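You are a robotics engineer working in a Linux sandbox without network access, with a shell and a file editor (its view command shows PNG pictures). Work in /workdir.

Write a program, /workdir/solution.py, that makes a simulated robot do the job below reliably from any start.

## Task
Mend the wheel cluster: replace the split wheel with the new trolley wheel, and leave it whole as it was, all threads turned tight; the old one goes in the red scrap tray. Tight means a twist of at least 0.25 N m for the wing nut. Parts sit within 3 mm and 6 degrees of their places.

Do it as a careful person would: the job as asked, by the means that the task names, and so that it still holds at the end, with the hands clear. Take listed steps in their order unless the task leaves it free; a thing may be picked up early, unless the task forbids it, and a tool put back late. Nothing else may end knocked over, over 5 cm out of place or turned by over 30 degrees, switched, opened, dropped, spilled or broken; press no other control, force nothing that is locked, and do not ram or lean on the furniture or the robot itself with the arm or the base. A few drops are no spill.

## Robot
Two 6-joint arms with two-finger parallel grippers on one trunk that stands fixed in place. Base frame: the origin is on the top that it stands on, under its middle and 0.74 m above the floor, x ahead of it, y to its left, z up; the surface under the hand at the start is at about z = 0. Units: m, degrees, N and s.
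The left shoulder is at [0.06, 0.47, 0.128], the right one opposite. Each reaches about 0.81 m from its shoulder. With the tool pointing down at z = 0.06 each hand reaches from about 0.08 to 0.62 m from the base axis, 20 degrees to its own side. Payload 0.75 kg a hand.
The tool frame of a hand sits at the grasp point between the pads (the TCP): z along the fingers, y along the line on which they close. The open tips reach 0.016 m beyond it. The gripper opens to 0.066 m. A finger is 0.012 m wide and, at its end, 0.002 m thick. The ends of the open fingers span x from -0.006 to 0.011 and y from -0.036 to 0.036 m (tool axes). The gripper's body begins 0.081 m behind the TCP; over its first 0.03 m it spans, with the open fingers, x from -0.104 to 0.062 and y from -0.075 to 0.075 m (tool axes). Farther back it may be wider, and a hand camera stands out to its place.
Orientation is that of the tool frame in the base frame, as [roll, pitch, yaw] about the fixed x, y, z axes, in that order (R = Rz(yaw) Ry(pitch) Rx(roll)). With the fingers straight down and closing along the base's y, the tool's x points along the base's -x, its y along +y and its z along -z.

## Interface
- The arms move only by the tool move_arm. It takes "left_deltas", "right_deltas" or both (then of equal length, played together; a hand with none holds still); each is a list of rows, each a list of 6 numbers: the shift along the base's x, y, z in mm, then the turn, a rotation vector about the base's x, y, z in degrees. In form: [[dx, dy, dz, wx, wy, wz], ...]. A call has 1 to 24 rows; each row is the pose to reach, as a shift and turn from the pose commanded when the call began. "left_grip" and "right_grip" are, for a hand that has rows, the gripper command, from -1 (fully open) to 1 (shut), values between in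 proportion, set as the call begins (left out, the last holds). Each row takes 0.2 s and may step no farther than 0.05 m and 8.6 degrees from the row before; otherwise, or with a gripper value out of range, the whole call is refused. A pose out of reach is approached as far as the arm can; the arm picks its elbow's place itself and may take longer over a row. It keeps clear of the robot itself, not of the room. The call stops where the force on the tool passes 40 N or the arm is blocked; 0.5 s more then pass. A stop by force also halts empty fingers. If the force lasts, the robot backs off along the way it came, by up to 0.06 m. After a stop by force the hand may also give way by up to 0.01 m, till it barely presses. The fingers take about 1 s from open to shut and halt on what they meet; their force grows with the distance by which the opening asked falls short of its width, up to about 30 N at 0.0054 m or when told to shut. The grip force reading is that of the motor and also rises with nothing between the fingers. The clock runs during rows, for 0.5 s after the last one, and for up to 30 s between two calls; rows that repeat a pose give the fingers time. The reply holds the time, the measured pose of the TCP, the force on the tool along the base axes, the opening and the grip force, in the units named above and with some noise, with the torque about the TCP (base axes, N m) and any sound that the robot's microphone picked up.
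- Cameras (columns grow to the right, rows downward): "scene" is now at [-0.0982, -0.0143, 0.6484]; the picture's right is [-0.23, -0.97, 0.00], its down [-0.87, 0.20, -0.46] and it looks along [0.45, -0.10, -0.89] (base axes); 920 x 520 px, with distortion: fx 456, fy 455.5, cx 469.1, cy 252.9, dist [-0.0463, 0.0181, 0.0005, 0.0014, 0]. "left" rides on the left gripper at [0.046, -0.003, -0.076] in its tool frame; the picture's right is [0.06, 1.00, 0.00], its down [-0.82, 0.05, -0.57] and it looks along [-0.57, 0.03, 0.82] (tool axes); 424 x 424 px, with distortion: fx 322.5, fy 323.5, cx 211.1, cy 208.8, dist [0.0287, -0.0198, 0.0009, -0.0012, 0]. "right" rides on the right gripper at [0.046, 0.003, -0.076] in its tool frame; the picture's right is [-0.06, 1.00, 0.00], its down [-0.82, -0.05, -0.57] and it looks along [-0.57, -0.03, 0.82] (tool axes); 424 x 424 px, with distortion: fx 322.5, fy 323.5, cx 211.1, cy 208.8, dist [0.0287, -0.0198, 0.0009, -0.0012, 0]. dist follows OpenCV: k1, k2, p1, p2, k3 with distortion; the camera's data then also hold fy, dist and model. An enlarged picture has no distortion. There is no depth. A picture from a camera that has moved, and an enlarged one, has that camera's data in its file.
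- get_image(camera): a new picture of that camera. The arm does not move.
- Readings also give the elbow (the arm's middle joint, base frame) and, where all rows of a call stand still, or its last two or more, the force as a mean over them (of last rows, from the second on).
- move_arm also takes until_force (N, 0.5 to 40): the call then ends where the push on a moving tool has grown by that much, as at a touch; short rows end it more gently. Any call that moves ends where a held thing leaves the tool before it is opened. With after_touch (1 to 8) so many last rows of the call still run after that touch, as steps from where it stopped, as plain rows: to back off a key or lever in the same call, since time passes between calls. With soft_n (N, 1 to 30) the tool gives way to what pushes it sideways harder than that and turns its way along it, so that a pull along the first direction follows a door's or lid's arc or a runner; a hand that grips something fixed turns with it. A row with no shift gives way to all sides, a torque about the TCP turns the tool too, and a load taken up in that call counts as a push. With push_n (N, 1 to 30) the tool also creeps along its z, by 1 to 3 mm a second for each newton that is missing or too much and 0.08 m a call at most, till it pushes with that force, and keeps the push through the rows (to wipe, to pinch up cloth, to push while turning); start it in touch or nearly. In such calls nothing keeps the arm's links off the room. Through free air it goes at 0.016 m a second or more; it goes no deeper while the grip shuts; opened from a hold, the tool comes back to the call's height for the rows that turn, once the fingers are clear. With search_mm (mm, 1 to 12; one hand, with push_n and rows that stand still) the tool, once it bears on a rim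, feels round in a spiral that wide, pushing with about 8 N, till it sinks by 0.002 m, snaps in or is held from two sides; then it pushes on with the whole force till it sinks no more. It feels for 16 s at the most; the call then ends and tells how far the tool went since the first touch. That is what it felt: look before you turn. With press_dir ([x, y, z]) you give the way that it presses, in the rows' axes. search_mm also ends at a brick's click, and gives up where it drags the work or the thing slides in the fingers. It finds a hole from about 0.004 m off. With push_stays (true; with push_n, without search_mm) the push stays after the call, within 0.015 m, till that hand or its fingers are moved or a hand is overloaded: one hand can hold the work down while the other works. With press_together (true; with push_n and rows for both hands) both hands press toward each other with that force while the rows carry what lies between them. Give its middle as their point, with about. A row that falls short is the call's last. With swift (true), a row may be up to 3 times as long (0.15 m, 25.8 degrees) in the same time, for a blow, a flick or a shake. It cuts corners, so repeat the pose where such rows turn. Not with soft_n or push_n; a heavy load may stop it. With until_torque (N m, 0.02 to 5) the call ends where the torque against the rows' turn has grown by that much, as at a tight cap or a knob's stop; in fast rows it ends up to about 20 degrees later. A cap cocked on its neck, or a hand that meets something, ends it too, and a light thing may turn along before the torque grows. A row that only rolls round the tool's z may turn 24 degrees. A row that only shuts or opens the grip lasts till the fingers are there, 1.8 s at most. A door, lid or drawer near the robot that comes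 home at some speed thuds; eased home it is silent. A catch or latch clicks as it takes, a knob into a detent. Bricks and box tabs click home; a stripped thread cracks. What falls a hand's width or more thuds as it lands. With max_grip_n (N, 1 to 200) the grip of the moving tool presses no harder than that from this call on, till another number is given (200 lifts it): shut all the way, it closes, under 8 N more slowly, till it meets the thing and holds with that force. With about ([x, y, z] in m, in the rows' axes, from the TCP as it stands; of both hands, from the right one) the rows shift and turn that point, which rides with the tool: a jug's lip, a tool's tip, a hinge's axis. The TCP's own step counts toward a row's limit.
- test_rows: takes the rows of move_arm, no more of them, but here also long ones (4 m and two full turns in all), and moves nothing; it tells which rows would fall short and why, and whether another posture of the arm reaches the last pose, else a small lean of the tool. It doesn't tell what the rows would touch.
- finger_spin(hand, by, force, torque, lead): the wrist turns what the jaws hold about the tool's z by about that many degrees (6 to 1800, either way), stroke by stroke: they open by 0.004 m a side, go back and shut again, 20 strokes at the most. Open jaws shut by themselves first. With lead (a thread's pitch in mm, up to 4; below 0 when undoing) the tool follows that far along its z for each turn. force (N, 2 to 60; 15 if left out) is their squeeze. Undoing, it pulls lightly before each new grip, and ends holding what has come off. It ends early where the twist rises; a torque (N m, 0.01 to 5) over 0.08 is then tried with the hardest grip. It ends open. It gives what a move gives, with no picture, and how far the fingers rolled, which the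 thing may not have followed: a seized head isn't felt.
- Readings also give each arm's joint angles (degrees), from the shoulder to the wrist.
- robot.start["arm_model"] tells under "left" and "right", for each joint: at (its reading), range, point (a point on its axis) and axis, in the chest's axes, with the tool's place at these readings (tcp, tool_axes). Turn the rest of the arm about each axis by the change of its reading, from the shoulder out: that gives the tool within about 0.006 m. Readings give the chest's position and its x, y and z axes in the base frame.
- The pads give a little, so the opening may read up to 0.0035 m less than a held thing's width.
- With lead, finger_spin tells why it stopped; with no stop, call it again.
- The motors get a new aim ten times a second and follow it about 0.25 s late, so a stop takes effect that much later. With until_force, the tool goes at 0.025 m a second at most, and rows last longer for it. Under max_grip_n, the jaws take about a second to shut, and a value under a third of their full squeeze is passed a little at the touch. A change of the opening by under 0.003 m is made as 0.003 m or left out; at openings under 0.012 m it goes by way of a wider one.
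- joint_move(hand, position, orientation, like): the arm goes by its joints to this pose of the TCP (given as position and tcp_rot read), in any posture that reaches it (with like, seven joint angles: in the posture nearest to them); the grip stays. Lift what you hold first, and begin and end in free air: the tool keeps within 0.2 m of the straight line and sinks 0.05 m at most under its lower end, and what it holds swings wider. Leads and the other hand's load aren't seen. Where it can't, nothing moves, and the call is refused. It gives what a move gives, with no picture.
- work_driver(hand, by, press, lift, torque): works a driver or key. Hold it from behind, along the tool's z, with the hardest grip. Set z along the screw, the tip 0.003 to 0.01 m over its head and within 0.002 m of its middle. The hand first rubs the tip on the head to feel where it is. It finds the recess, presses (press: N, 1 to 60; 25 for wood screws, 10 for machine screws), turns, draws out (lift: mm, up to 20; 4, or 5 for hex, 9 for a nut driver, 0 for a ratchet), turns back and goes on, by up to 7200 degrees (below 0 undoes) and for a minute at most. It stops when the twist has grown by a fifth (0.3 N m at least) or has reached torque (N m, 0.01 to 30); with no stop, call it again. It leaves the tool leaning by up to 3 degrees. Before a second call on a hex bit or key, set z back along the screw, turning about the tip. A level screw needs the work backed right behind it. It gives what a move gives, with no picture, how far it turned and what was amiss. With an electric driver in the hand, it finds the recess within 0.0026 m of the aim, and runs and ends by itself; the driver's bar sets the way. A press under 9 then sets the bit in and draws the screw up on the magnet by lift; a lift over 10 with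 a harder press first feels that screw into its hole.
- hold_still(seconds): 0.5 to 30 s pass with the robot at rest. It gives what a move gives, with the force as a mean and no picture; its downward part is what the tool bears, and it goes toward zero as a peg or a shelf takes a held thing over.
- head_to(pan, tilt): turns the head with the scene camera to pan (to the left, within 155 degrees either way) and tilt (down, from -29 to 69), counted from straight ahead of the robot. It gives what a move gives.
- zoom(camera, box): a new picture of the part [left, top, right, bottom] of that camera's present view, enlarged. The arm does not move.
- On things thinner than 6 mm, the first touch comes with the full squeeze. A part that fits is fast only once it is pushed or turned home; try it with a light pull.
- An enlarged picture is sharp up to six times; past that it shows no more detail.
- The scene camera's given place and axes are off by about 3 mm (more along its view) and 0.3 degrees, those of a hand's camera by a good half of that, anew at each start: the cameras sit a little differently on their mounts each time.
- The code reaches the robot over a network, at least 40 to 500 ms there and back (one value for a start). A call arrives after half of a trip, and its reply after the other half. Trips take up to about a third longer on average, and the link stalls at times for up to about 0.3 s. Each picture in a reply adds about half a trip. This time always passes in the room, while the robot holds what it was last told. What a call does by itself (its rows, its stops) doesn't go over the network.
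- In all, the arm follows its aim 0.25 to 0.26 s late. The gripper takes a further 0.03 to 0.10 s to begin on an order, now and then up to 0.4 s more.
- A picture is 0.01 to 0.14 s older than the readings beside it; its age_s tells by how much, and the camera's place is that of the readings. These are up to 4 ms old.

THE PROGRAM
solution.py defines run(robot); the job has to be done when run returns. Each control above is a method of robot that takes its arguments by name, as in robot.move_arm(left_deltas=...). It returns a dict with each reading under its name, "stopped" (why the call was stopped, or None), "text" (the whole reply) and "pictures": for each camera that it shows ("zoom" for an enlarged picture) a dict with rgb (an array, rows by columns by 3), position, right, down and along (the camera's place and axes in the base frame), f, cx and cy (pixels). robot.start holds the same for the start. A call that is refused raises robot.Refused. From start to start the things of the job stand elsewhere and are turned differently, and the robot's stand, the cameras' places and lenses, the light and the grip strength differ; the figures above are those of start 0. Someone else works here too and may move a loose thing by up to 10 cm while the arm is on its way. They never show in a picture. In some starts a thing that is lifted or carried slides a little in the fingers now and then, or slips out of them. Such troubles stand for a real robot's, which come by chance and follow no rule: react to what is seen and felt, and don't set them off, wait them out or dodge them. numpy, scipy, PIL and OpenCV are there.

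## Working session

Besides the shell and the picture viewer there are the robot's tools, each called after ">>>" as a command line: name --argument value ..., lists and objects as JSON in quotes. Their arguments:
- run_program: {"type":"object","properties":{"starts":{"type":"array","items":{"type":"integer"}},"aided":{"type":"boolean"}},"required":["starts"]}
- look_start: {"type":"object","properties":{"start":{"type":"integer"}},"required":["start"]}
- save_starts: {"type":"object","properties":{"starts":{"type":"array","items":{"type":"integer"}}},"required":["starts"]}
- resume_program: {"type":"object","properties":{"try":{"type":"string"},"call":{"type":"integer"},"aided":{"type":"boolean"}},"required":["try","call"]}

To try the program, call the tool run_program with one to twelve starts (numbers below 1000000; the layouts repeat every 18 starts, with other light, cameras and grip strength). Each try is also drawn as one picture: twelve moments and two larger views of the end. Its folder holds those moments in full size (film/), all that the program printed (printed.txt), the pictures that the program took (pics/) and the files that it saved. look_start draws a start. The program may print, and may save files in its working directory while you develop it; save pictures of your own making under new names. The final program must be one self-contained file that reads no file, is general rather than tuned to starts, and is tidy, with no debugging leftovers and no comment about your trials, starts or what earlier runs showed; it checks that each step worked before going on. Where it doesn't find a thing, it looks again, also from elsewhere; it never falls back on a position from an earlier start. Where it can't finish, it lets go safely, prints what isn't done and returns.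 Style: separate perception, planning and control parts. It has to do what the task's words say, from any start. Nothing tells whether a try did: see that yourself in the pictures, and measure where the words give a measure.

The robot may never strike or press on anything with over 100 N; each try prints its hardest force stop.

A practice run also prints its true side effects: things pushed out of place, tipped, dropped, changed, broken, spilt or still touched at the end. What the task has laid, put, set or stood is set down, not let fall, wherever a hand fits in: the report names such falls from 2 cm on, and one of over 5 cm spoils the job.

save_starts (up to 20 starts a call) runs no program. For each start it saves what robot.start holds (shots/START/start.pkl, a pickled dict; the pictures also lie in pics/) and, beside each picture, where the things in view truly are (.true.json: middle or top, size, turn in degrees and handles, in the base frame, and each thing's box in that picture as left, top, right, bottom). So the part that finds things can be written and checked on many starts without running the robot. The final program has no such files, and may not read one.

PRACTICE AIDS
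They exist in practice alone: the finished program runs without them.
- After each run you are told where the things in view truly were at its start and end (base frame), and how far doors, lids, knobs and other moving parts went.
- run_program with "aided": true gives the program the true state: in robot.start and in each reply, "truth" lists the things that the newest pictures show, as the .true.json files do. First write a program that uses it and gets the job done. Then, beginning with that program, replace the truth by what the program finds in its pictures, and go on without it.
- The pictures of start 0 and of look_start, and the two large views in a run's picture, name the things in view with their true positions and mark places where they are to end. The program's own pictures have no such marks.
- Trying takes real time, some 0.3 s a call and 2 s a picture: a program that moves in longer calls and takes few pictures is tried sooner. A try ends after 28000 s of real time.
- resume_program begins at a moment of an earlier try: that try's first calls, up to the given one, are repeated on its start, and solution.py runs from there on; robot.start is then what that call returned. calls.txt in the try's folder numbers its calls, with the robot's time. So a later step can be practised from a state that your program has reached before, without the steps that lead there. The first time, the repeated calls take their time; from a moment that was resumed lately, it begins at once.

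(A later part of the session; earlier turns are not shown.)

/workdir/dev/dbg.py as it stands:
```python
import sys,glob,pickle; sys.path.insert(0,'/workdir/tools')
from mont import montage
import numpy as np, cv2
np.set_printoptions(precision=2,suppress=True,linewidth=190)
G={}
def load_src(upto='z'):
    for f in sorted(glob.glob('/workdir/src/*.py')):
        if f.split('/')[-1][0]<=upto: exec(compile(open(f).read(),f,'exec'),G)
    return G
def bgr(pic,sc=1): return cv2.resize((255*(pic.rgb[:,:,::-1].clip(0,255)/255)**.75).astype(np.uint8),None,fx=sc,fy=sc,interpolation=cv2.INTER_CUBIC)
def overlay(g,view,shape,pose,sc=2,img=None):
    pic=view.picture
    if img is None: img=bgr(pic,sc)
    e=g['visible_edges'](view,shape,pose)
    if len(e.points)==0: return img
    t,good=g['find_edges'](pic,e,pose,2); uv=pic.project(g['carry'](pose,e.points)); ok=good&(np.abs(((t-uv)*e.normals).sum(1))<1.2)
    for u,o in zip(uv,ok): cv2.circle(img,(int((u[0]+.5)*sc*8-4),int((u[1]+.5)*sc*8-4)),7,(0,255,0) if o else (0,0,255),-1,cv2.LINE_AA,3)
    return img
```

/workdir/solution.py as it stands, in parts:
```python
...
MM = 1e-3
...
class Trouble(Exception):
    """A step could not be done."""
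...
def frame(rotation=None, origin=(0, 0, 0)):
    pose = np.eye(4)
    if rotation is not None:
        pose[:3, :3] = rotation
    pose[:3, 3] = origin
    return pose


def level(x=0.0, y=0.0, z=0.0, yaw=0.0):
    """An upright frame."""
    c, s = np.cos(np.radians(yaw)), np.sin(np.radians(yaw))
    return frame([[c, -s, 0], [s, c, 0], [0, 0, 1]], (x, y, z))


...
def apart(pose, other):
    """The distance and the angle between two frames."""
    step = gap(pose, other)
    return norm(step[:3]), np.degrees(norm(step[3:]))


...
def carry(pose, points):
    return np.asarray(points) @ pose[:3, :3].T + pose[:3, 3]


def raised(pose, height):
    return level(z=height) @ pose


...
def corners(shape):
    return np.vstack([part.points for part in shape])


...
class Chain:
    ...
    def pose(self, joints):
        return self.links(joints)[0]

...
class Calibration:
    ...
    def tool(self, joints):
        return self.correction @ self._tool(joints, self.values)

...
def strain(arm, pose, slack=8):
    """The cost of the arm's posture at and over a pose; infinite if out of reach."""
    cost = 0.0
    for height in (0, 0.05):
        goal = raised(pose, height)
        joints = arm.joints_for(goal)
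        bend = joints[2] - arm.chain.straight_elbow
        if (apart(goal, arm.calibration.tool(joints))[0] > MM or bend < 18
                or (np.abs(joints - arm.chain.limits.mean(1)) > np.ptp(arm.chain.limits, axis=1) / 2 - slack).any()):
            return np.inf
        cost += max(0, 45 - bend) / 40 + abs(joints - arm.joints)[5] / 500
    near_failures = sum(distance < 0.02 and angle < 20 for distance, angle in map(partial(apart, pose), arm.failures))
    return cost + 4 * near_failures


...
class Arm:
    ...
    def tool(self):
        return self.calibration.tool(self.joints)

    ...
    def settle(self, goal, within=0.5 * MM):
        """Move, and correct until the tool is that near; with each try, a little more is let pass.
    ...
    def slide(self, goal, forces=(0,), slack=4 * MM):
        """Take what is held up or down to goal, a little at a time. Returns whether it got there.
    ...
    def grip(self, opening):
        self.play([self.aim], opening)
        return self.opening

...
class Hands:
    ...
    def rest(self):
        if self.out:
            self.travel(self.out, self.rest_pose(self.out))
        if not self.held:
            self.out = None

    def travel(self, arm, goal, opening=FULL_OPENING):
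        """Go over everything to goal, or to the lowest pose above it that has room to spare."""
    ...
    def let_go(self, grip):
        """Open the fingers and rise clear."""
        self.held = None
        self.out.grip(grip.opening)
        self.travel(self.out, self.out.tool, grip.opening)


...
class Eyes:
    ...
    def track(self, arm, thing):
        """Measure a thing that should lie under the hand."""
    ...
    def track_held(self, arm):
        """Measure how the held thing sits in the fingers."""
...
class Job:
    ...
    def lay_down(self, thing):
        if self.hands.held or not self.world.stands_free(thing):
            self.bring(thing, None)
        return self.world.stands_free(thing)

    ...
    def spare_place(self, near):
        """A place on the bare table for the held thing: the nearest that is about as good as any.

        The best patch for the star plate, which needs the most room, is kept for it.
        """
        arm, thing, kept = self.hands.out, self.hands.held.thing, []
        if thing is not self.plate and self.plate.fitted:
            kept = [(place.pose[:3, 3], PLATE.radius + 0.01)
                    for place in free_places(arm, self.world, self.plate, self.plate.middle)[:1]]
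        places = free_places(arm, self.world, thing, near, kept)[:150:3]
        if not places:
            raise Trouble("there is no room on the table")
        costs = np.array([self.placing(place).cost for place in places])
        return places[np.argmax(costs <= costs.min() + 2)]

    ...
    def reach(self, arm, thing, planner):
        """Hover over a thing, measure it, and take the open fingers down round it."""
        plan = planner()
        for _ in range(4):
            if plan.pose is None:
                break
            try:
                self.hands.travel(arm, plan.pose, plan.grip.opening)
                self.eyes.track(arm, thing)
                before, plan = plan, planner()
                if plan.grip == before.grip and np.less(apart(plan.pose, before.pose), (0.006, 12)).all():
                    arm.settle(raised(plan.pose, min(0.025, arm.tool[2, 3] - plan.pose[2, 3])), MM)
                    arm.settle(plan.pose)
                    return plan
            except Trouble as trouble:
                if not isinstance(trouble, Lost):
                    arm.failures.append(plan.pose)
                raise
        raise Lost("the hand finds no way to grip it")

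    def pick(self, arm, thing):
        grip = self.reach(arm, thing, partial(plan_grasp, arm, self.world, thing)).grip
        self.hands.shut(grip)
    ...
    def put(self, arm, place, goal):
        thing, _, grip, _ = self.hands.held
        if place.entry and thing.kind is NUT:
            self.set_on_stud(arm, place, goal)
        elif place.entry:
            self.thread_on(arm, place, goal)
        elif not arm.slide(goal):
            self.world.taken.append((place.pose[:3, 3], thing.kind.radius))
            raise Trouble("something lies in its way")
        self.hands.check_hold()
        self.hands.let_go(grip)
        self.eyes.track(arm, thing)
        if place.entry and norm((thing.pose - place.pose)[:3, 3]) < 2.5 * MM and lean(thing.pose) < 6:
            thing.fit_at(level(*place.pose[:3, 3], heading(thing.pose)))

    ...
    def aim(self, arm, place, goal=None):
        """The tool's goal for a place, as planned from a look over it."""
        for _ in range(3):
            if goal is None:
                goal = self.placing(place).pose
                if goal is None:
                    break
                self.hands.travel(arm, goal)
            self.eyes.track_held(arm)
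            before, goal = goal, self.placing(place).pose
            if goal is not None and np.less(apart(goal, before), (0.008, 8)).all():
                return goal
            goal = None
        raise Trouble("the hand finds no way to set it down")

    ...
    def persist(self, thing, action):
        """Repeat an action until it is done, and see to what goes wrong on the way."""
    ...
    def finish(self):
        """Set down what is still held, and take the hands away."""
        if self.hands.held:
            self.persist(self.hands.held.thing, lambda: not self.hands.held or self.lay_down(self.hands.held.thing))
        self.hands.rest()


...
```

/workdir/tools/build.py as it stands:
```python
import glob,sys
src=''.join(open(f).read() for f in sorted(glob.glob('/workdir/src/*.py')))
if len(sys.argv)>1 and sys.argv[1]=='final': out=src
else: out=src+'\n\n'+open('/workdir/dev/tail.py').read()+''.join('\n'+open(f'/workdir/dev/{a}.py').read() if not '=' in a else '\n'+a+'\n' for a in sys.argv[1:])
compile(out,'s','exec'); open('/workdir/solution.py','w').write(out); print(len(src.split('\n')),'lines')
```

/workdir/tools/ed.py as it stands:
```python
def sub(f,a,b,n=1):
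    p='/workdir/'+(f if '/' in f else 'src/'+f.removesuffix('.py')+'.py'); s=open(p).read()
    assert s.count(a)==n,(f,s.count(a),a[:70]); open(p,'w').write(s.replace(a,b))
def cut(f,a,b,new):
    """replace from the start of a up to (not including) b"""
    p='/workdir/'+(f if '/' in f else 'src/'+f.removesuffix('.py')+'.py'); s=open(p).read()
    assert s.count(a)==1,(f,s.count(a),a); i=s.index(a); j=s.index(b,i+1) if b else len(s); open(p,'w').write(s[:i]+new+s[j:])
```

View /workdir/runs/034_start2055/film.png

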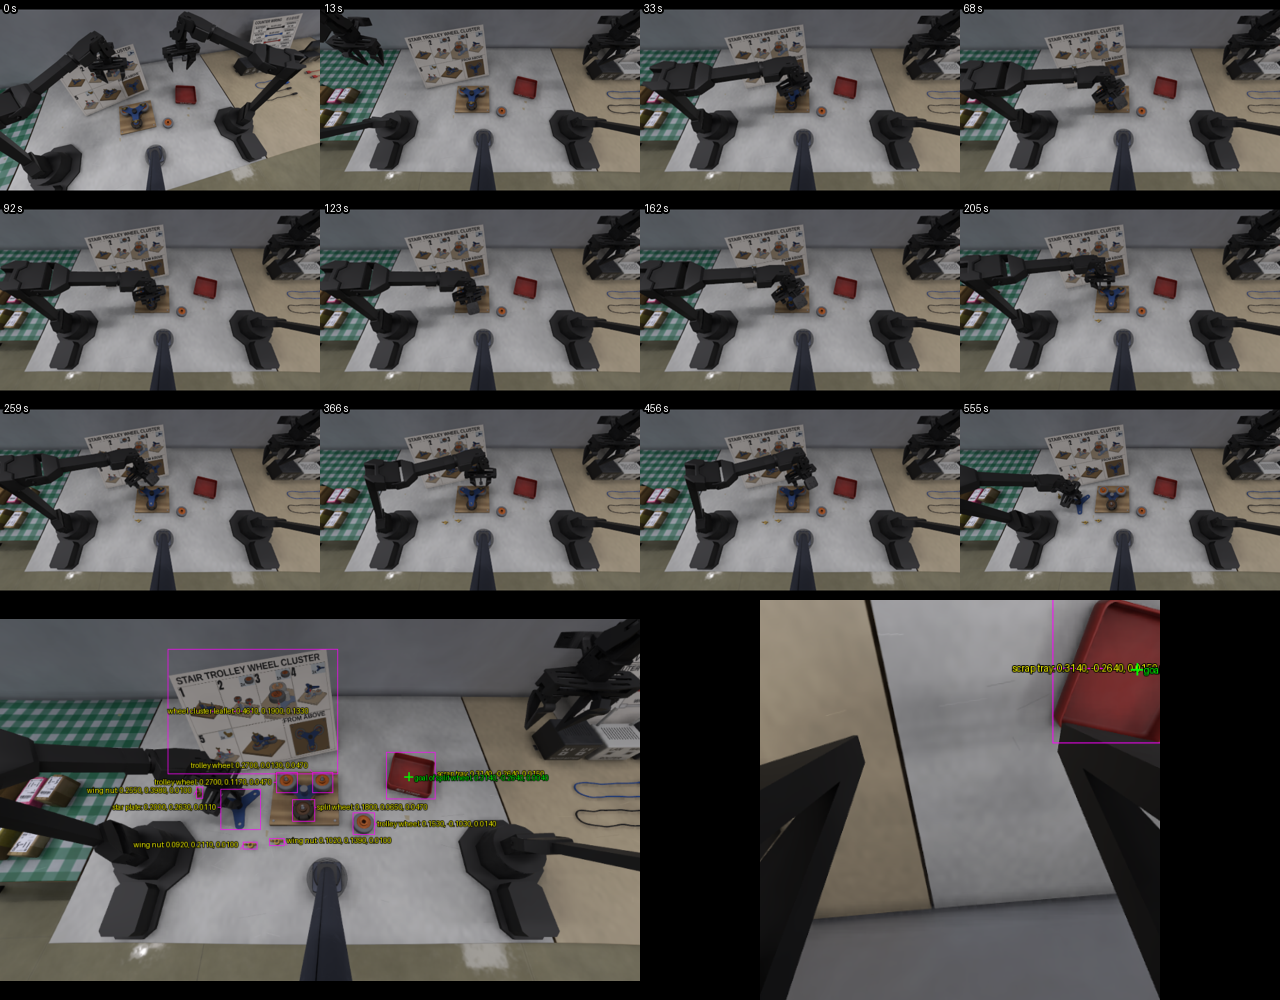

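```bash
cd /workdir; grep -n "!!" runs/034_start2058/dbg.txt | cut -c1-200; n=$(grep -n "not where it was" runs/034_start2058/dbg.txt | head -1 | cut -d: -f1); sed -n "$((n-5)),$((n+150))p" runs/034_start2058/dbg.txt | grep -v "locate\|cluster " | cut -c1-190 | head -120
```

```text
509: 581 1117.9   !! track left wing nut 2 Lost it is not where it was
528: 596 1158.2   !! pick left wing nut 2 Lost the hand finds no way to grip it
547: 612 1198.6   !! pick left wing nut 2 Lost the hand finds no way to grip it
566: 628 1240.0   !! pick left wing nut 2 Lost the hand finds no way to grip it
591: 650 1298.0   !! pick left wing nut 2 Lost the hand finds no way to grip it
610: 666 1340.7   !! pick left wing nut 2 Lost the hand finds no way to grip it
635: 688 1398.0   !! pick left wing nut 2 Lost the hand finds no way to grip it
654: 704 1439.0   !! pick left wing nut 2 Lost the hand finds no way to grip it
679: 726 1497.6   !! pick left wing nut 2 Lost the hand finds no way to grip it
701: 744 1543.6   !! pick left wing nut 2 Lost the hand finds no way to grip it
 579 1111.8   track left wing nut 1 -> (179.5 68.6 65.4 h-35.0 l0.0)truth-est [ 0.6 -0.4 -0.4] yaw -125.0 tilt 0
 579 1111.8  == tighten wing nut 2
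 579 1111.8  pick left wing nut 2
 580 1117.9   travel left (360.1 211.4 17.6 h-134.2 l0.0) 0.1 -> (360.0 211.4 61.0 h-134.3 l0.1)
 581 1117.9   !! track left wing nut 2 Lost it is not where it was
 581 1117.9  find wing nut 2
 582 1124.0   travel left (270.0 460.0 290.0 h180.0 l0.0) -> (269.8 457.6 290.3 h-179.8 l0.3)
 585 1125.1   examine wing nut 2
 586 1132.6    travel left (423.3 281.9 79.5 h105.0 l0.0) -> (421.5 284.2 77.5 h104.8 l0.2)
 588 1136.3    travel left (391.9 250.5 79.5 h165.0 l0.0) -> (391.1 251.3 87.9 h165.0 l0.2)
 590 1140.5    travel left (412.6 200.5 79.5 h-120.0 l0.0) -> (411.3 201.1 111.2 h-120.0 l0.1)
 591 1140.5   -> (432.3 238.7 -1.0 h47.9 l0.0)truth-est [-0.1  0.2  1. ] yaw -42.0 tilt 0
 591 1140.5  == tighten wing nut 2
 591 1140.5  pick left wing nut 2
 592 1149.5   travel left (427.0 243.5 16.5 h-42.1 l20.0) 0.0 -> (425.6 242.4 57.4 h-42.3 l19.7)
 593 1149.5   track left wing nut 2 -> (433.3 236.8 0.3 h47.6 l0.0)truth-est [-1.1  2.1 -0.3] yaw -42.0 tilt 0
 595 1158.2   travel left (430.6 239.3 19.1 h137.6 l30.0) 0.0 -> (430.4 239.7 62.2 h137.4 l29.8)
 596 1158.2   track left wing nut 2 -> (433.1 236.8 -1.9 h47.4 l0.0)truth-est [-0.9  2.2  1.9] yaw -42.0 tilt 0
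 596 1158.2   !! pick left wing nut 2 Lost the hand finds no way to grip it
 597 1159.9  find wing nut 2
 598 1165.5   travel left (270.0 460.0 290.0 h180.0 l0.0) -> (267.8 461.0 290.5 h179.9 l0.2)
 601 1166.6   examine wing nut 2
 602 1173.4    travel left (423.3 281.8 79.5 h105.0 l0.0) -> (423.0 281.7 80.2 h105.2 l0.2)
 604 1177.0    travel left (391.9 250.4 79.5 h165.0 l0.0) -> (393.2 250.1 89.3 h165.1 l0.1)
 606 1181.0    travel left (412.6 200.5 79.5 h-120.0 l0.0) -> (415.0 201.1 110.3 h-120.0 l0.3)
 607 1181.0   -> (432.2 238.7 -0.8 h48.1 l0.0)truth-est [-0.   0.2  0.8] yaw -42.0 tilt 0
 607 1181.0  == tighten wing nut 2
 607 1181.0  pick left wing nut 2
 608 1189.8   travel left (427.0 243.4 16.5 h-41.9 l20.0) 0.0 -> (424.6 243.2 57.6 h-42.1 l19.6)
 609 1189.8   track left wing nut 2 -> (433.2 236.8 0.3 h47.5 l0.0)truth-est [-1.   2.2 -0.3] yaw -42.0 tilt 0
 611 1198.6   travel left (430.5 239.2 19.1 h137.5 l30.0) 0.0 -> (429.3 240.4 61.8 h137.4 l29.2)
 612 1198.6   track left wing nut 2 -> (433.1 236.8 -1.9 h47.5 l0.0)truth-est [-0.9  2.2  1.9] yaw -42.0 tilt 0
 612 1198.6   !! pick left wing nut 2 Lost the hand finds no way to grip it
 613 1200.4  find wing nut 2
 614 1206.0   travel left (270.0 460.0 290.0 h180.0 l0.0) -> (270.5 460.2 289.1 h179.9 l0.1)
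 617 1207.1   examine wing nut 2
 618 1214.5    travel left (424.1 282.4 78.6 h105.0 l0.0) -> (424.9 281.8 81.2 h105.1 l0.2)
 620 1218.1    travel left (392.7 251.0 78.6 h165.0 l0.0) -> (394.1 252.3 95.6 h165.1 l0.1)
 622 1223.0    travel left (413.4 201.0 78.6 h-120.0 l0.0) -> (413.4 200.6 110.6 h-120.1 l0.4)
 623 1223.0   -> (432.1 238.6 -0.9 h48.0 l0.0)truth-est [0.1 0.3 0.9] yaw -42.0 tilt 0
 623 1223.0  == tighten wing nut 2
 623 1223.0  pick left wing nut 2
 624 1231.5   travel left (426.9 243.4 16.5 h-42.0 l20.0) 0.0 -> (423.4 244.9 54.7 h-42.1 l19.6)
 625 1231.5   track left wing nut 2 -> (433.1 236.9 0.6 h47.5 l0.0)truth-est [-0.9  2.1 -0.6] yaw -42.0 tilt 0
 627 1240.0   travel left (430.4 239.3 19.1 h137.5 l30.0) 0.0 -> (430.2 239.6 62.3 h137.6 l30.0)
 628 1240.0   track left wing nut 2 -> (433.0 236.8 -2.0 h47.6 l0.0)truth-est [-0.8  2.1  2. ] yaw -42.0 tilt 0
 628 1240.0   !! pick left wing nut 2 Lost the hand finds no way to grip it
 629 1241.5  find wing nut 2
 630 1247.2   travel left (270.0 460.0 290.0 h180.0 l0.0) -> (267.6 458.3 290.7 h179.9 l0.1)
 633 1248.2   examine wing nut 2
 634 1255.3    travel left (424.0 282.3 78.8 h105.0 l0.0) -> (424.1 282.2 80.3 h105.1 l0.1)
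 636 1259.0    travel left (392.6 250.9 78.8 h165.0 l0.0) -> (393.2 251.0 94.7 h165.1 l0.2)
 638 1264.0    travel left (413.3 200.9 78.8 h-120.0 l0.0) -> (414.0 201.2 111.7 h-119.9 l0.4)
 639 1264.0   -> (432.4 238.6 -1.2 h47.8 l0.0)truth-est [-0.2  0.3  1.2] yaw -42.0 tilt 0
 639 1264.0  == tighten wing nut 2
 639 1264.0  pick left wing nut 2
 640 1272.7   travel left (427.2 243.4 16.5 h-42.2 l20.0) 0.0 -> (428.0 242.4 58.2 h-41.9 l19.6)
 641 1272.7   track left wing nut 2 -> (433.1 236.9 -0.0 h47.5 l0.0)truth-est [-0.9  2.1  0. ] yaw -42.0 tilt 0
 643 1281.6   travel left (430.4 239.3 19.1 h137.5 l30.0) 0.0 -> (430.5 239.4 62.4 h137.4 l29.5)
 644 1281.6   track left wing nut 2 -> (433.1 236.6 -1.7 h47.6 l0.0)truth-est [-0.9  2.3  1.7] yaw -42.0 tilt 0
 646 1289.8   travel left (427.9 241.4 16.5 h-42.4 l20.0) 0.0 -> (426.5 242.7 58.7 h-42.4 l19.7)
 647 1289.8   track left wing nut 2 -> (433.0 236.7 -0.2 h47.6 l0.0)truth-est [-0.8  2.2  0.2] yaw -42.0 tilt 0
 649 1298.0   travel left (430.3 239.2 19.1 h137.6 l30.0) 0.0 -> (429.1 239.1 62.6 h137.6 l30.0)
 650 1298.0   track left wing nut 2 -> (433.1 236.7 -2.0 h47.8 l0.0)truth-est [-0.9  2.2  2. ] yaw -42.0 tilt 0
 650 1298.0   !! pick left wing nut 2 Lost the hand finds no way to grip it
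 651 1299.6  find wing nut 2
 652 1305.2   travel left (270.0 460.0 290.0 h180.0 l0.0) -> (269.2 460.3 289.1 h180.0 l0.3)
 655 1306.2   examine wing nut 2
 656 1313.1    travel left (424.0 282.3 78.8 h105.0 l0.0) -> (423.8 280.4 82.0 h105.1 l0.3)
 658 1317.7    travel left (392.6 250.9 78.8 h165.0 l0.0) -> (394.3 250.1 95.6 h164.7 l0.2)
 660 1322.5    travel left (413.3 201.0 78.8 h-120.0 l0.0) -> (414.6 202.5 111.2 h-120.0 l0.4)
 661 1322.5   -> (432.2 238.7 -1.0 h47.9 l0.0)truth-est [0.1 0.3 1. ] yaw -42.0 tilt 0
 661 1322.5  == tighten wing nut 2
 661 1322.5  pick left wing nut 2
 662 1331.9   travel left (426.9 243.4 16.5 h-42.1 l20.0) 0.0 -> (425.2 245.3 56.0 h-41.8 l19.2)
 663 1331.9   track left wing nut 2 -> (433.0 236.7 0.3 h47.6 l0.0)truth-est [-0.7  2.2 -0.3] yaw -42.0 tilt 0
 665 1340.7   travel left (430.3 239.2 19.1 h137.6 l30.0) 0.0 -> (428.7 238.4 62.8 h137.4 l29.8)
 666 1340.7   track left wing nut 2 -> (433.1 236.7 -1.8 h47.6 l0.0)truth-est [-0.9  2.3  1.8] yaw -42.0 tilt 0
 666 1340.7   !! pick left wing nut 2 Lost the hand finds no way to grip it
 667 1342.4  find wing nut 2
 668 1348.1   travel left (270.0 460.0 290.0 h180.0 l0.0) -> (267.8 460.9 289.4 h179.8 l0.1)
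 671 1349.1   examine wing nut 2
 672 1356.6    travel left (424.2 282.4 78.6 h105.0 l0.0) -> (425.6 279.4 78.1 h105.0 l0.3)
 674 1360.2    travel left (392.8 251.0 78.6 h165.0 l0.0) -> (392.8 250.4 95.9 h164.9 l0.2)
 676 1364.2    travel left (413.5 201.0 78.6 h-120.0 l0.0) -> (413.8 200.0 109.3 h-119.9 l0.3)
 677 1364.2   -> (432.2 238.6 -0.8 h47.8 l0.0)truth-est [0.1 0.4 0.8] yaw -42.0 tilt 0
 677 1364.2  == tighten wing nut 2
 677 1364.2  pick left wing nut 2
 678 1373.1   travel left (426.9 243.3 16.5 h-42.2 l20.0) 0.0 -> (426.9 243.8 55.2 h-41.9 l19.7)
 679 1373.1   track left wing nut 2 -> (433.2 237.1 0.1 h47.5 l0.0)truth-est [-1.   1.9 -0.1] yaw -42.0 tilt 0
 681 1381.2   travel left (430.5 239.5 19.1 h137.5 l30.0) 0.0 -> (431.3 238.6 62.8 h137.6 l30.0)
 682 1381.2   track left wing nut 2 -> (432.8 237.0 -1.6 h47.5 l0.0)truth-est [-0.6  2.   1.6] yaw -42.0 tilt 0
 684 1389.6   travel left (427.5 241.8 16.5 h-42.5 l20.0) 0.0 -> (426.5 239.9 62.5 h-42.3 l20.0)
 685 1389.6   track left wing nut 2 -> (433.0 237.0 -0.1 h47.5 l0.0)truth-est [-0.8  2.   0.1] yaw -42.0 tilt 0
 687 1398.0   travel left (430.3 239.4 19.1 h137.5 l30.0) 0.0 -> (429.7 239.0 62.4 h137.5 l30.0)
 688 1398.0   track left wing nut 2 -> (433.3 236.6 -2.2 h47.7 l0.0)truth-est [-1.1  2.3  2.2] yaw -42.0 tilt 0
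 688 1398.0   !! pick left wing nut 2 Lost the hand finds no way to grip it
 689 1399.6  find wing nut 2
 690 1405.3   travel left (270.0 460.0 290.0 h180.0 l0.0) -> (270.0 459.1 288.8 h180.0 l0.2)
 693 1406.3   examine wing nut 2
 694 1413.2    travel left (423.3 281.8 79.5 h105.0 l0.0) -> (423.4 281.5 83.7 h105.0 l0.4)
 696 1417.7    travel left (391.9 250.4 79.5 h165.0 l0.0) -> (392.2 251.5 89.9 h165.3 l0.0)
 698 1421.7    travel left (412.6 200.5 79.5 h-120.0 l0.0) -> (413.2 200.7 110.9 h-119.9 l0.4)
 699 1421.7   -> (432.4 238.6 -1.2 h47.9 l0.0)truth-est [-0.2  0.4  1.2] yaw -42.0 tilt 0
 699 1421.7  == tighten wing nut 2
 699 1421.7  pick left wing nut 2
 700 1430.7   travel left (427.2 243.3 16.5 h-42.1 l20.0) 0.0 -> (427.3 244.3 60.3 h-42.1 l19.5)
 701 1430.7   track left wing nut 2 -> (433.0 237.0 -0.1 h47.5 l0.0)truth-est [-0.7  2.   0.1] yaw -42.0 tilt 0
 703 1439.0   travel left (430.3 239.4 19.1 h137.5 l30.0) 0.0 -> (430.7 239.7 62.0 h137.4 l29.8)
 704 1439.0   track left wing nut 2 -> (433.1 236.8 -1.8 h47.5 l0.0)truth-est [-0.9  2.1  1.8] yaw -42.0 tilt 0
 704 1439.0   !! pick left wing nut 2 Lost the hand finds no way to grip it
 705 1440.6  find wing nut 2
 706 1446.3   travel left (270.0 460.0 290.0 h180.0 l0.0) -> (269.0 462.2 289.7 h179.7 l0.3)
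 709 1447.3   examine wing nut 2
 710 1454.4    travel left (424.1 282.3 78.7 h105.0 l0.0) -> (425.3 281.6 81.6 h104.8 l0.3)
```

```bash
cd /workdir; cat src/c_world.py | sed -n 95,165p; sed -n 40,134p src/a_geometry.py
```

```text
        return carry(self.pose, [0, 0, self.kind.middle])


class World:
    """What lies where. The cluster, as first seen, fixes the frame of all poses."""

    def __init__(self):
        self.cluster, self.stand, self.things = np.eye(4), [], []
        self.clutter = np.zeros(Relief.SIZE, np.float32)
        self.taken = []             # spots of the table where a thing could not be set down
        self.reliefs = {}

    def set_cluster(self, pose, split_stud):
        self.cluster = pose
        good = [index for index in range(3) if index != split_stud]
        self.stand = [(height, moved(shape, pose)) for height, shape in stand_layers(good)]

    def add(self, name, kind):
        self.things.append(Thing(name, kind))
        return self.things[-1]

    def present(self, without):
        return [thing for thing in self.things if thing is not without and not thing.lost]

    def layers(self, without=None):
        """All that is known; only what belongs to the cluster and can't turn on it is traced."""
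        return self.stand + [
            (thing.pose[2, 3], thing.solids if thing.fitted and thing.kind is not NUT else backdrop(thing.solids))
            for thing in self.present(without)]

    def solids(self, without=None):
        return stacked(self.layers(without))

    def view(self, picture, thing, height, fingers=()):
        """A picture of a thing whose origin is at that height, with what hides and what backs it."""
        layers = self.layers(thing)
        front = stacked([layer for layer in layers if layer[0] > height + 0.005])
        return View(picture, [*fingers, *front], stacked([layer for layer in layers if layer[0] <= height + 0.005]))

    def relief(self, without=None):
        key = (len(self.stand), id(self.clutter), *(thing.pose.tobytes() for thing in self.present(without)))
        if key not in self.reliefs:
            self.reliefs = dict(list(self.reliefs.items())[-2:])
            self.reliefs[key] = Relief(self.solids(without), self.clutter)
        return self.reliefs[key]

    def over_board(self, pose):
        return bool(self.stand) and norm((pose - self.cluster)[:2, 3]) < 0.1

    def on_stud(self, thing):
        """Whether a thing is threaded on the studs, or on one of them."""
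        local = inv(self.cluster) @ thing.pose
        seats = [np.eye(4)] if thing.kind is PLATE else [stud_frame(index) for index in range(3)]
        return (any(norm((local - seat)[:2, 3]) < 2.5 * MM for seat in seats)
                and WHEEL_SEAT - 0.005 < local[2, 3] < STUD_TOP - MM and lean(local) < 8)

    @staticmethod
    def in_tray(thing, tray):
        local = inv(tray.pose) @ thing.pose
        return np.abs(local[:2, 3]).max() < TRAY_INSIDE - 0.02 and min(lean(local), 180 - lean(local)) < 10

    def stands_free(self, thing):
        """Whether a thing stands upright on the table, clear of all else."""
        rim = carry(thing.pose, [level(yaw=yaw)[:3, 0] * thing.kind.radius for yaw in range(0, 360, 20)])
        return (lean(thing.pose) < 6 and thing.pose[2, 3] < 0.006
                and self.relief(thing).under(rim)[:, -1].max() < Relief.MARGINS[-1] + MM)
class NoWay(Trouble):
    """No route leads to a pose."""


class Stopped(Trouble):
    """The arm met too much force, was blocked, or lost its load."""


# ======================================================================== geometry

def frame(rotation=None, origin=(0, 0, 0)):
    pose = np.eye(4)
    if rotation is not None:
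        pose[:3, :3] = rotation
    pose[:3, 3] = origin
    return pose


def level(x=0.0, y=0.0, z=0.0, yaw=0.0):
    """An upright frame."""
    c, s = np.cos(np.radians(yaw)), np.sin(np.radians(yaw))
    return frame([[c, -s, 0], [s, c, 0], [0, 0, 1]], (x, y, z))


def rotation_by(vector):
    """The rotation matrix of a rotation vector in radians."""
    return cv2.Rodrigues(np.asarray(vector, float))[0]


def pitched(angle):
    return frame(rotation_by([0, np.radians(angle), 0]))


def nudge(step):
    """The frame of a 6-vector: a shift and a rotation vector in radians."""
    return frame(rotation_by(step[3:]), step[:3])


def gap(goal, pose):
    """The shift and the rotation vector (radians) from pose to goal, in their parent's axes."""
    turn = Rotation.from_matrix(goal[:3, :3] @ pose[:3, :3].T).as_rotvec()
    return np.r_[goal[:3, 3] - pose[:3, 3], turn]


def apart(pose, other):
    """The distance and the angle between two frames."""
    step = gap(pose, other)
    return norm(step[:3]), np.degrees(norm(step[3:]))


def between(start, end, share):
    step = gap(end, start) * share
    return frame(rotation_by(step[3:]) @ start[:3, :3], start[:3, 3] + step[:3])


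def carry(pose, points):
    return np.asarray(points) @ pose[:3, :3].T + pose[:3, 3]


def raised(pose, height):
    return level(z=height) @ pose


def bearing(vector):
    return np.degrees(np.arctan2(vector[1], vector[0]))


def heading(pose):
    return bearing(pose[:, 0])


def lean(pose):
    """The angle between a frame's z and the vertical."""
    return np.degrees(np.arccos(np.clip(pose[2, 2], -1, 1)))


def upright(pose):
    """The frame, set upright by the shortest turn."""
    axis = np.cross(pose[:3, 2], [0, 0, 1])
    turn = axis / max(norm(axis), 1e-9) * np.radians(lean(pose))
    return frame(rotation_by(turn) @ pose[:3, :3], pose[:3, 3])


def wrap(angle, period=360.0):
    return (angle + period / 2) % period - period / 2


def spread(shift_mm, turn_deg):
    """Standard deviations of a pose as a 6-vector, from one or three numbers of each kind."""
    return np.r_[np.ones(3) * shift_mm * MM, np.radians(np.ones(3) * turn_deg)]


def pointing_down(place, yaw):
    """A tool pose with the fingers down and the hand's camera on the side that yaw names."""
    return level(*place, yaw) @ np.diag([1.0, -1.0, -1.0, 1.0])
```

```bash
cd /workdir; python3 - <<'EOF'
exec(open('/workdir/tools/ed.py').read())
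sub('a_geometry','''def between(start, end, share):''','''def alike(pose, other, distance, angle):
    return bool(np.less(apart(pose, other), (distance, angle)).all())


def between(start, end, share):''')
sub('c_world','''        return carry(self.pose, [0, 0, self.kind.middle])
''','''        return carry(self.pose, [0, 0, self.kind.middle])

    @property
    def bottom(self):
        return corners(self.solids)[:, 2].min()
''')
sub('e_planning','''    near_failures = sum(distance < 0.02 and angle < 20 for distance, angle in map(partial(apart, pose), arm.failures))
    return cost + 4 * near_failures
''','''    return cost + 4 * sum(alike(pose, failure, 0.02, 20) for failure in arm.failures)
''')
sub('g_job','''        """Hover over a thing, measure it, and take the open fingers down round it."""
        plan = planner()
        for _ in range(4):
            if plan.pose is None:
                break
            try:
                self.hands.travel(arm, plan.pose, plan.grip.opening)
                self.eyes.track(arm, thing)
                before, plan = plan, planner()
                if plan.grip == before.grip and np.less(apart(plan.pose, before.pose), (0.006, 12)).all():
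                    arm.settle(raised(plan.pose, min(0.025, arm.tool[2, 3] - plan.pose[2, 3])), MM)
                    arm.settle(plan.pose)
                    return plan
''','''        """Hover over a thing, measure it, and take the open fingers down round it.

        Where so slight a change of the measure would upset the plan again, the plan just moves along.
        """
        plan = planner()
        for tries in range(4):
            if plan.pose is None:
                break
            try:
                self.hands.travel(arm, plan.pose, plan.grip.opening)
                before, known = plan, thing.pose
                self.eyes.track(arm, thing)
                plan = planner()
                if plan.grip != before.grip or not alike(plan.pose, before.pose, 0.006, 12):
                    if not ((tries or plan.pose is None) and alike(thing.pose, known, 0.004, 5)):
                        continue
                    plan = before._replace(pose=frame(origin=(thing.pose - known)[:3, 3]) @ before.pose)
                arm.settle(raised(plan.pose, min(0.025, arm.tool[2, 3] - plan.pose[2, 3])), MM)
                arm.settle(plan.pose)
                return plan
''')
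sub('g_job','''            if goal is not None and np.less(apart(goal, before), (0.008, 8)).all():''','''            if goal is not None and alike(goal, before, 0.008, 8):''')
sub('g_job','''        elif not arm.slide(goal):
            self.world.taken.append((place.pose[:3, 3], thing.kind.radius))
            raise Trouble("something lies in its way")
''','''        elif not arm.slide(goal):
            self.eyes.track_held(arm)           # it may only have slid down in the fingers
            if thing.bottom > place.pose[2, 3] + 3 * MM:
                self.world.taken.append((place.pose[:3, 3], thing.kind.radius))
                raise Trouble("something lies in its way")
''')
sub('g_job','''        if not places:
            raise Trouble("there is no room on the table")
''','''        if not places:
            self.world.taken.clear()
            raise Trouble("there is no room on the table")
''')
sub('g_job','''        """Set down what is still held, and take the hands away."""
        if self.hands.held:
            self.persist(self.hands.held.thing, lambda: not self.hands.held or self.lay_down(self.hands.held.thing))
        self.hands.rest()
''','''        """Set down what is still held, at worst on what is under it, and take the hands away."""
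        if self.hands.held:
            arm, (thing, _, grip, _) = self.hands.out, self.hands.held
            with suppress(Trouble):
                self.persist(thing, lambda: not self.hands.held or self.lay_down(thing))
            if self.hands.held:
                with suppress(Trouble):
                    arm.slide(raised(arm.tool, -thing.bottom))
                self.hands.let_go(grip)
        self.hands.rest()
''')
EOF
sed -n 68,100p src/c_world.py; python3 tools/build.py; python3 -m pyflakes solution.py 2>/dev/null | head; ls runs/034_start2055/state runs/034_start2058/state | tr '\n' ' '
```

```text
class Thing:
    """A part that can be moved."""

    def __init__(self, name, kind):
        self.name, self.kind, self.pose = name, kind, None
        self.lost = True            # its pose is at most where it was last
        self.fitted = False         # it sits on the cluster
        self.twist = 0.0            # how tight a nut is
        self.slips = 0              # how often the fingers have slipped in tightening it

    def fit_at(self, pose):
        self.pose, self.lost, self.fitted = pose, False, True

    def seen_at(self, pose):
        """Take a fitted pose: of those that look alike, the one that is turned least from the last."""
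        period = self.kind.period
        if self.pose is not None and period:
            alike = [pose @ level(yaw=turn) for turn in range(0, 360, period)]
            pose = min(alike, key=lambda other: apart(other, self.pose)[1])
        self.pose, self.lost = upright(pose) if lean(pose) < 4 else pose, False

    @property
    def solids(self):
        return moved(self.kind.shape, self.pose)

    @property
    def middle(self):
        return carry(self.pose, [0, 0, self.kind.middle])

    @property
    def bottom(self):
        return corners(self.solids)[:, 2].min()

1940 lines
runs/034_start2055/state: 102.pkl 111.pkl 13.pkl 131.pkl 153.pkl 171.pkl 182.pkl 199.pkl 224.pkl 244.pkl 256.pkl 273.pkl 274.pkl 275.pkl 276.pkl 277.pkl 278.pkl 279.pkl 280.pkl 281.pkl 282.pkl 283.pkl 284.pkl 36.pkl 58.pkl 81.pkl 90.pkl  runs/034_start2058/state: 1036.pkl 111.pkl 13.pkl 133.pkl 151.pkl 177.pkl 187.pkl 200.pkl 214.pkl 230.pkl 246.pkl 262.pkl 289.pkl 302.pkl 314.pkl 334.pkl 376.pkl 39.pkl 408.pkl 440.pkl 465.pkl 490.pkl 514.pkl 526.pkl 555.pkl 579.pkl 591.pkl 607.pkl 62.pkl 623.pkl 639.pkl 661.pkl 677.pkl 699.pkl 715.pkl 737.pkl 755.pkl 789.pkl 811.pkl 839.pkl 84.pkl 865.pkl 874.pkl 900.pkl 921.pkl 947.pkl 972.pkl 99.pkl 999.pkl 
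```

```bash
cd /workdir; python3 - <<'EOF'
exec(open('/workdir/tools/ed.py').read())
sub('c_world','''            alike = [pose @ level(yaw=turn) for turn in range(0, 360, period)]
            pose = min(alike, key''','''            twins = [pose @ level(yaw=turn) for turn in range(0, 360, period)]
            pose = min(twins, key''')
EOF
python3 tools/build.py "RESUME=('034_start2055',256)"; tail -3 solution.py
```

```text
1940 lines
        dbg('END real %.0f cpu %.0f'%(time.time()-t0,time.process_time())); pickle.dump(D.log,open('log.pkl','wb'))

RESUME=('034_start2055',256)
```

>>> resume_program --try "034_start2055" --call 256 --aided true

```text
start 2055: the program ran to its end; ended at 1408 s after 503 calls; force stops 0; side effects: none; picture: runs/035_start2055/film.png
truly, at the start (base frame, m): trolley wheel middle [0.27, 0.013, 0.047], turned -90.0 degrees; trolley wheel middle [0.27, 0.117, 0.047], turned -90.0 degrees; trolley wheel middle [0.153, -0.103, 0.014], turned 59.0 degrees; star plate middle [0.225, 0.065, 0.073], turned -90.0 degrees; wing nut middle [0.27, 0.013, 0.075], turned -90.0 degrees; wing nut middle [0.27, 0.117, 0.075], turned -90.0 degrees; wing nut middle [0.18, 0.065, 0.075], turned -90.0 degrees; split wheel middle [0.18, 0.065, 0.047], turned -90.0 degrees; red scrap tray top [0.314, -0.264, 0.004], turned -107.0 degrees; wheel cluster leaflet middle [0.461, 0.19, 0.133], turned -75.0 degrees; scrap tray middle [0.314, -0.264, 0.015], turned -107.0 degrees
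truly, at the end (base frame, m): trolley wheel middle [0.27, 0.013, 0.047], turned -90.0 degrees; trolley wheel middle [0.27, 0.117, 0.047], turned -90.0 degrees; trolley wheel middle [0.18, 0.064, 0.047], turned 44.0 degrees; star plate middle [0.225, 0.065, 0.072], turned -90.0 degrees; wing nut middle [0.27, 0.013, 0.075], turned -56.0 degrees; wing nut middle [0.27, 0.117, 0.075], turned -88.0 degrees; wing nut middle [0.18, 0.065, 0.075], turned -118.0 degrees; split wheel middle [0.315, -0.265, 0.018], turned -115.0 degrees; red scrap tray top [0.314, -0.264, 0.004], turned -107.0 degrees; scrap tray middle [0.314, -0.264, 0.015], turned -107.0 degrees; wheel cluster leaflet middle [0.461, 0.19, 0.133], turned -75.0 degrees
7 done; star plate: it slipped out of the fingers
```

```bash
cd /workdir; grep -v "locate\|cluster " runs/035_start2055/dbg.txt | head -24 | cut -c1-200; echo; n=$(grep -n "slipped out" runs/035_start2055/dbg.txt | head -1 | cut -d: -f1); sed -n "$((n-10)),$((n+25))p" runs/035_start2055/dbg.txt | grep -v "locate\|cluster " | cut -c1-200; python3 tools/build.py "RESUME=('034_start2058',591)"
```

```text
 256    0.0  == take off the star plate
 256    0.0  pick left star plate
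 257  518.4   travel left (240.6 67.4 85.0 h-119.9 l0.0) 0.0 -> (241.5 69.5 111.5 h-119.8 l0.5)
 258  518.4   track left star plate -> (239.2 65.0 62.0 h0.1 l0.0)truth-est [-0.1 -0.2  0.5] yaw -90.0 tilt 0
 259  520.3   settle (240.7 67.6 110.0 h-119.9 l0.0) 0.0 -> [-0.1 -0.6  0.4]
 260  522.5   settle (240.7 67.6 85.0 h-119.9 l0.0) -> [-0.1 -0.2  0.7]
 261  523.6   shut  -> 24.7
 265  531.6   slide (240.6 67.8 103.3 h-119.9 l0.2)  -> True [ 0.9 -0.4  2.6] F [ 1.6 -3.7 -1.3]
 266  531.6  track_held left -> hold (3.0 0.2 22.3 h-120.2 l0.6) (238.0 65.7 78.8 h0.1 l0.6)truth-est [ 0.1  0.2 -0.2] yaw -90.0 tilt 0
 267  539.4  travel left (211.1 273.1 22.3 h-105.0 l0.6) -> (212.7 273.1 65.4 h-105.4 l0.8)
 268  539.4  track_held left -> hold (2.8 0.0 22.7 h-120.3 l0.9) (211.7 270.2 42.8 h14.9 l0.8)truth-est [ 0.3 -0.6 -0.4] yaw -75.0 tilt 1
 268  539.4  put left (210.0 270.0 0.0 h0.0 l0.0) (210.8 273.0 22.6 h-105.4 l0.9)
 270  543.2   STOP move_arm stopped in row 4 (left hand): the held thing left the tool; the commanded pose is now the measured one 
 270  543.2   !! slide (210.8 273.0 22.6 h-105.4 l0.9) Lost it slipped out of the fingers
 271  544.5  find star plate
 273  546.5   back_off  -> (209.1 275.9 69.3 h-105.2 l1.5)
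 274  551.4   travel left (270.0 460.0 290.0 h180.0 l0.0) -> (272.3 457.4 288.9 h-179.7 l0.6)
 277  552.5   examine star plate
 278  559.8    travel left (133.9 248.6 131.3 h-165.0 l0.0) -> (132.9 249.0 130.7 h-165.1 l0.5)
 280  563.9    travel left (170.5 337.0 131.3 h120.0 l0.0) -> (171.0 336.3 132.8 h120.1 l0.4)
 282  568.1    travel left (265.4 324.6 131.3 h45.0 l0.0) -> (265.1 326.2 129.9 h45.0 l0.7)
 283  568.1   -> (209.3 268.7 1.4 h14.2 l0.0)truth-est [-0.1 -0.3 -0.9] yaw -76.0 tilt 0
 283  568.1  == take off the star plate
 283  568.1  == put the split wheel in the scrap tray

 261  523.6   shut  -> 24.7
 265  531.6   slide (240.6 67.8 103.3 h-119.9 l0.2)  -> True [ 0.9 -0.4  2.6] F [ 1.6 -3.7 -1.3]
 266  531.6  track_held left -> hold (3.0 0.2 22.3 h-120.2 l0.6) (238.0 65.7 78.8 h0.1 l0.6)truth-est [ 0.1  0.2 -0.2] yaw -90.0 tilt 0
 267  539.4  travel left (211.1 273.1 22.3 h-105.0 l0.6) -> (212.7 273.1 65.4 h-105.4 l0.8)
 268  539.4  track_held left -> hold (2.8 0.0 22.7 h-120.3 l0.9) (211.7 270.2 42.8 h14.9 l0.8)truth-est [ 0.3 -0.6 -0.4] yaw -75.0 tilt 1
 268  539.4  put left (210.0 270.0 0.0 h0.0 l0.0) (210.8 273.0 22.6 h-105.4 l0.9)
 270  543.2   STOP move_arm stopped in row 4 (left hand): the held thing left the tool; the commanded pose is now the measured one 
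 270  543.2   !! slide (210.8 273.0 22.6 h-105.4 l0.9) Lost it slipped out of the fingers
 271  544.5  find star plate
 273  546.5   back_off  -> (209.1 275.9 69.3 h-105.2 l1.5)
 274  551.4   travel left (270.0 460.0 290.0 h180.0 l0.0) -> (272.3 457.4 288.9 h-179.7 l0.6)
 277  552.5   examine star plate
 278  559.8    travel left (133.9 248.6 131.3 h-165.0 l0.0) -> (132.9 249.0 130.7 h-165.1 l0.5)
 280  563.9    travel left (170.5 337.0 131.3 h120.0 l0.0) -> (171.0 336.3 132.8 h120.1 l0.4)
 282  568.1    travel left (265.4 324.6 131.3 h45.0 l0.0) -> (265.1 326.2 129.9 h45.0 l0.7)
 283  568.1   -> (209.3 268.7 1.4 h14.2 l0.0)truth-est [-0.1 -0.3 -0.9] yaw -76.0 tilt 0
 283  568.1  == take off the star plate
 283  568.1  == put the split wheel in the scrap tray
 285  580.8  travel left (270.0 460.0 290.0 h180.0 l0.0) -> (270.9 460.0 288.7 h-180.0 l0.3)
 287  588.5  travel right (169.1 38.5 155.0 h165.0 l0.0) -> (168.2 38.1 163.7 h164.8 l1.0)
 289  593.5  travel right (222.8 4.0 155.0 h-105.0 l0.0) -> (221.4 3.5 154.7 h-105.0 l0.0)
 291  598.6  travel right (278.4 2.0 155.0 h-15.0 l0.0) -> (278.1 1.6 157.6 h-15.2 l0.3)
 292  598.6  pick right split wheel
 293  602.8   travel right (176.1 64.7 55.0 h-0.2 l0.0) 0.1 -> (177.2 65.1 111.2 h-0.2 l0.3)
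1940 lines
```

>>> resume_program --try "034_start2058" --call 591 --aided true

```text
start 2058: the program ran to its end; ended at 1721 s after 330 calls; force stops 0; side effects: none; picture: runs/036_start2058/film.png
truly, at the start (base frame, m): trolley wheel middle [0.27, 0.013, 0.047], turned -90.0 degrees; trolley wheel middle [0.27, 0.117, 0.047], turned -90.0 degrees; trolley wheel middle [0.185, -0.141, 0.014], turned 123.0 degrees; star plate middle [0.225, 0.065, 0.073], turned -90.0 degrees; wing nut middle [0.27, 0.013, 0.075], turned -90.0 degrees; wing nut middle [0.27, 0.117, 0.075], turned -90.0 degrees; wing nut middle [0.18, 0.065, 0.075], turned -90.0 degrees; split wheel middle [0.18, 0.065, 0.047], turned -90.0 degrees; red scrap tray top [0.304, -0.303, 0.004], turned -90.0 degrees; wheel cluster leaflet middle [0.561, 0.029, 0.133], turned -89.0 degrees; scrap tray middle [0.304, -0.303, 0.015], turned -90.0 degrees
truly, at the end (base frame, m): trolley wheel middle [0.27, 0.013, 0.047], turned -90.0 degrees; trolley wheel middle [0.27, 0.117, 0.047], turned -90.0 degrees; trolley wheel middle [0.18, 0.065, 0.047], turned 123.0 degrees; star plate middle [0.224, 0.066, 0.072], turned -90.0 degrees; wing nut middle [0.27, 0.013, 0.075], turned -84.0 degrees; wing nut middle [0.27, 0.117, 0.075], turned -101.0 degrees; wing nut middle [0.18, 0.065, 0.075], turned -125.0 degrees; split wheel middle [0.305, -0.304, 0.018], turned -135.0 degrees; red scrap tray top [0.304, -0.303, 0.004], turned -90.0 degrees; scrap tray middle [0.304, -0.303, 0.015], turned -90.0 degrees
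2 done;
```

```bash
cd /workdir; cat > dev/t_low.py <<'EOF'

_aim=Job.aim
Job.aim=lambda s,a,p,g=None: raised(_aim(s,a,p,g),-0.007)
def HOOK(job,st): return st[:1]
EOF
cat > dev/t_noroom.py <<'EOF'

def _sp(s,near): raise Trouble("there is no room on the table")
Job.spare_place=_sp
EOF
grep -n "== take off the star plate" runs/034_start2019/dbg.txt | head -1; python3 tools/build.py t_low "RESUME=('034_start2019',$(grep "== take off the star plate" runs/034_start2019/dbg.txt | head -1 | awk '{print $1}'))"; tail -6 solution.py
```

```text
240: 270  545.5  == take off the star plate
1940 lines

_aim=Job.aim
Job.aim=lambda s,a,p,g=None: raised(_aim(s,a,p,g),-0.007)
def HOOK(job,st): return st[:1]

RESUME=('034_start2019',270)
```

>>> resume_program --try "034_start2019" --call 270 --aided true

```text
start 2019: the program ran to its end; ended at 596 s after 24 calls; force stops 0; side effects: none; picture: runs/037_start2019/film.png
truly, at the start (base frame, m): trolley wheel middle [0.27, 0.013, 0.047], turned -90.0 degrees; trolley wheel middle [0.27, 0.117, 0.047], turned -90.0 degrees; trolley wheel middle [0.153, -0.103, 0.014], turned 59.0 degrees; star plate middle [0.225, 0.065, 0.073], turned -90.0 degrees; wing nut middle [0.27, 0.013, 0.075], turned -90.0 degrees; wing nut middle [0.27, 0.117, 0.075], turned -90.0 degrees; wing nut middle [0.18, 0.065, 0.075], turned -90.0 degrees; split wheel middle [0.18, 0.065, 0.047], turned -90.0 degrees; red scrap tray top [0.314, -0.264, 0.004], turned -107.0 degrees; wheel cluster leaflet middle [0.461, 0.19, 0.133], turned -75.0 degrees; scrap tray middle [0.314, -0.264, 0.015], turned -107.0 degrees
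truly, at the end (base frame, m): trolley wheel middle [0.27, 0.013, 0.047], turned -90.0 degrees; trolley wheel middle [0.27, 0.117, 0.047], turned -90.0 degrees; trolley wheel middle [0.153, -0.103, 0.014], turned 59.0 degrees; star plate middle [0.201, 0.268, 0.011], turned -77.0 degrees; wing nut middle [0.075, 0.276, 0.01], turned -75.0 degrees; wing nut middle [0.094, 0.214, 0.01], turned -90.0 degrees; wing nut middle [0.094, 0.143, 0.01], turned -90.0 degrees; split wheel middle [0.18, 0.065, 0.047], turned -90.0 degrees; red scrap tray top [0.314, -0.264, 0.004], turned -107.0 degrees; scrap tray middle [0.314, -0.264, 0.015], turned -107.0 degrees; wheel cluster leaflet middle [0.461, 0.19, 0.133], turned -75.0 degrees
1 done;
```

```bash
cd /workdir; grep -v "locate\|cluster " runs/037_start2019/dbg.txt | tail -9 | cut -c1-200; python3 tools/build.py t_noroom "RESUME=('034_start2019',270)"
```

```text
 283  576.6  travel left (221.1 273.4 22.6 h-104.9 l0.6) -> (221.1 272.2 66.4 h-104.9 l0.6)
 284  576.6  track_held left -> hold (3.2 0.1 26.1 h-118.7 l0.7) (220.1 268.9 40.3 h13.8 l0.4)truth-est [0.9 0.2 0.1] yaw -77.0 tilt 1
 284  576.6  put left (220.0 270.0 0.0 h0.0 l0.0) (220.9 273.4 19.1 h-104.9 l0.7)
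 289  586.8   slide (220.9 273.4 19.1 h-104.9 l0.7) -> False [-0.9  1.2 -4.5] F [-2.2  2.7 16.6]
 290  586.8   track_held left -> hold (2.8 0.3 23.9 h-118.5 l1.8) (220.9 269.0 -0.2 h13.4 l0.7)truth-est [ 0.1 -0.   0.8] yaw -77.0 tilt 0
 292  590.5   travel left (221.4 272.2 22.0 h-105.1 l1.0) 0.0 -> (220.6 272.8 61.4 h-105.0 l1.3)
 293  590.5   track left star plate -> (220.8 269.2 -0.2 h13.4 l0.0)truth-est [ 0.3 -0.2  0.7] yaw -77.0 tilt 0
 294  596.3  travel left (270.0 460.0 290.0 h180.0 l0.0) -> (273.0 460.8 286.5 h179.9 l0.7)
 294  596.3  END real 47 cpu 9
1940 lines
```

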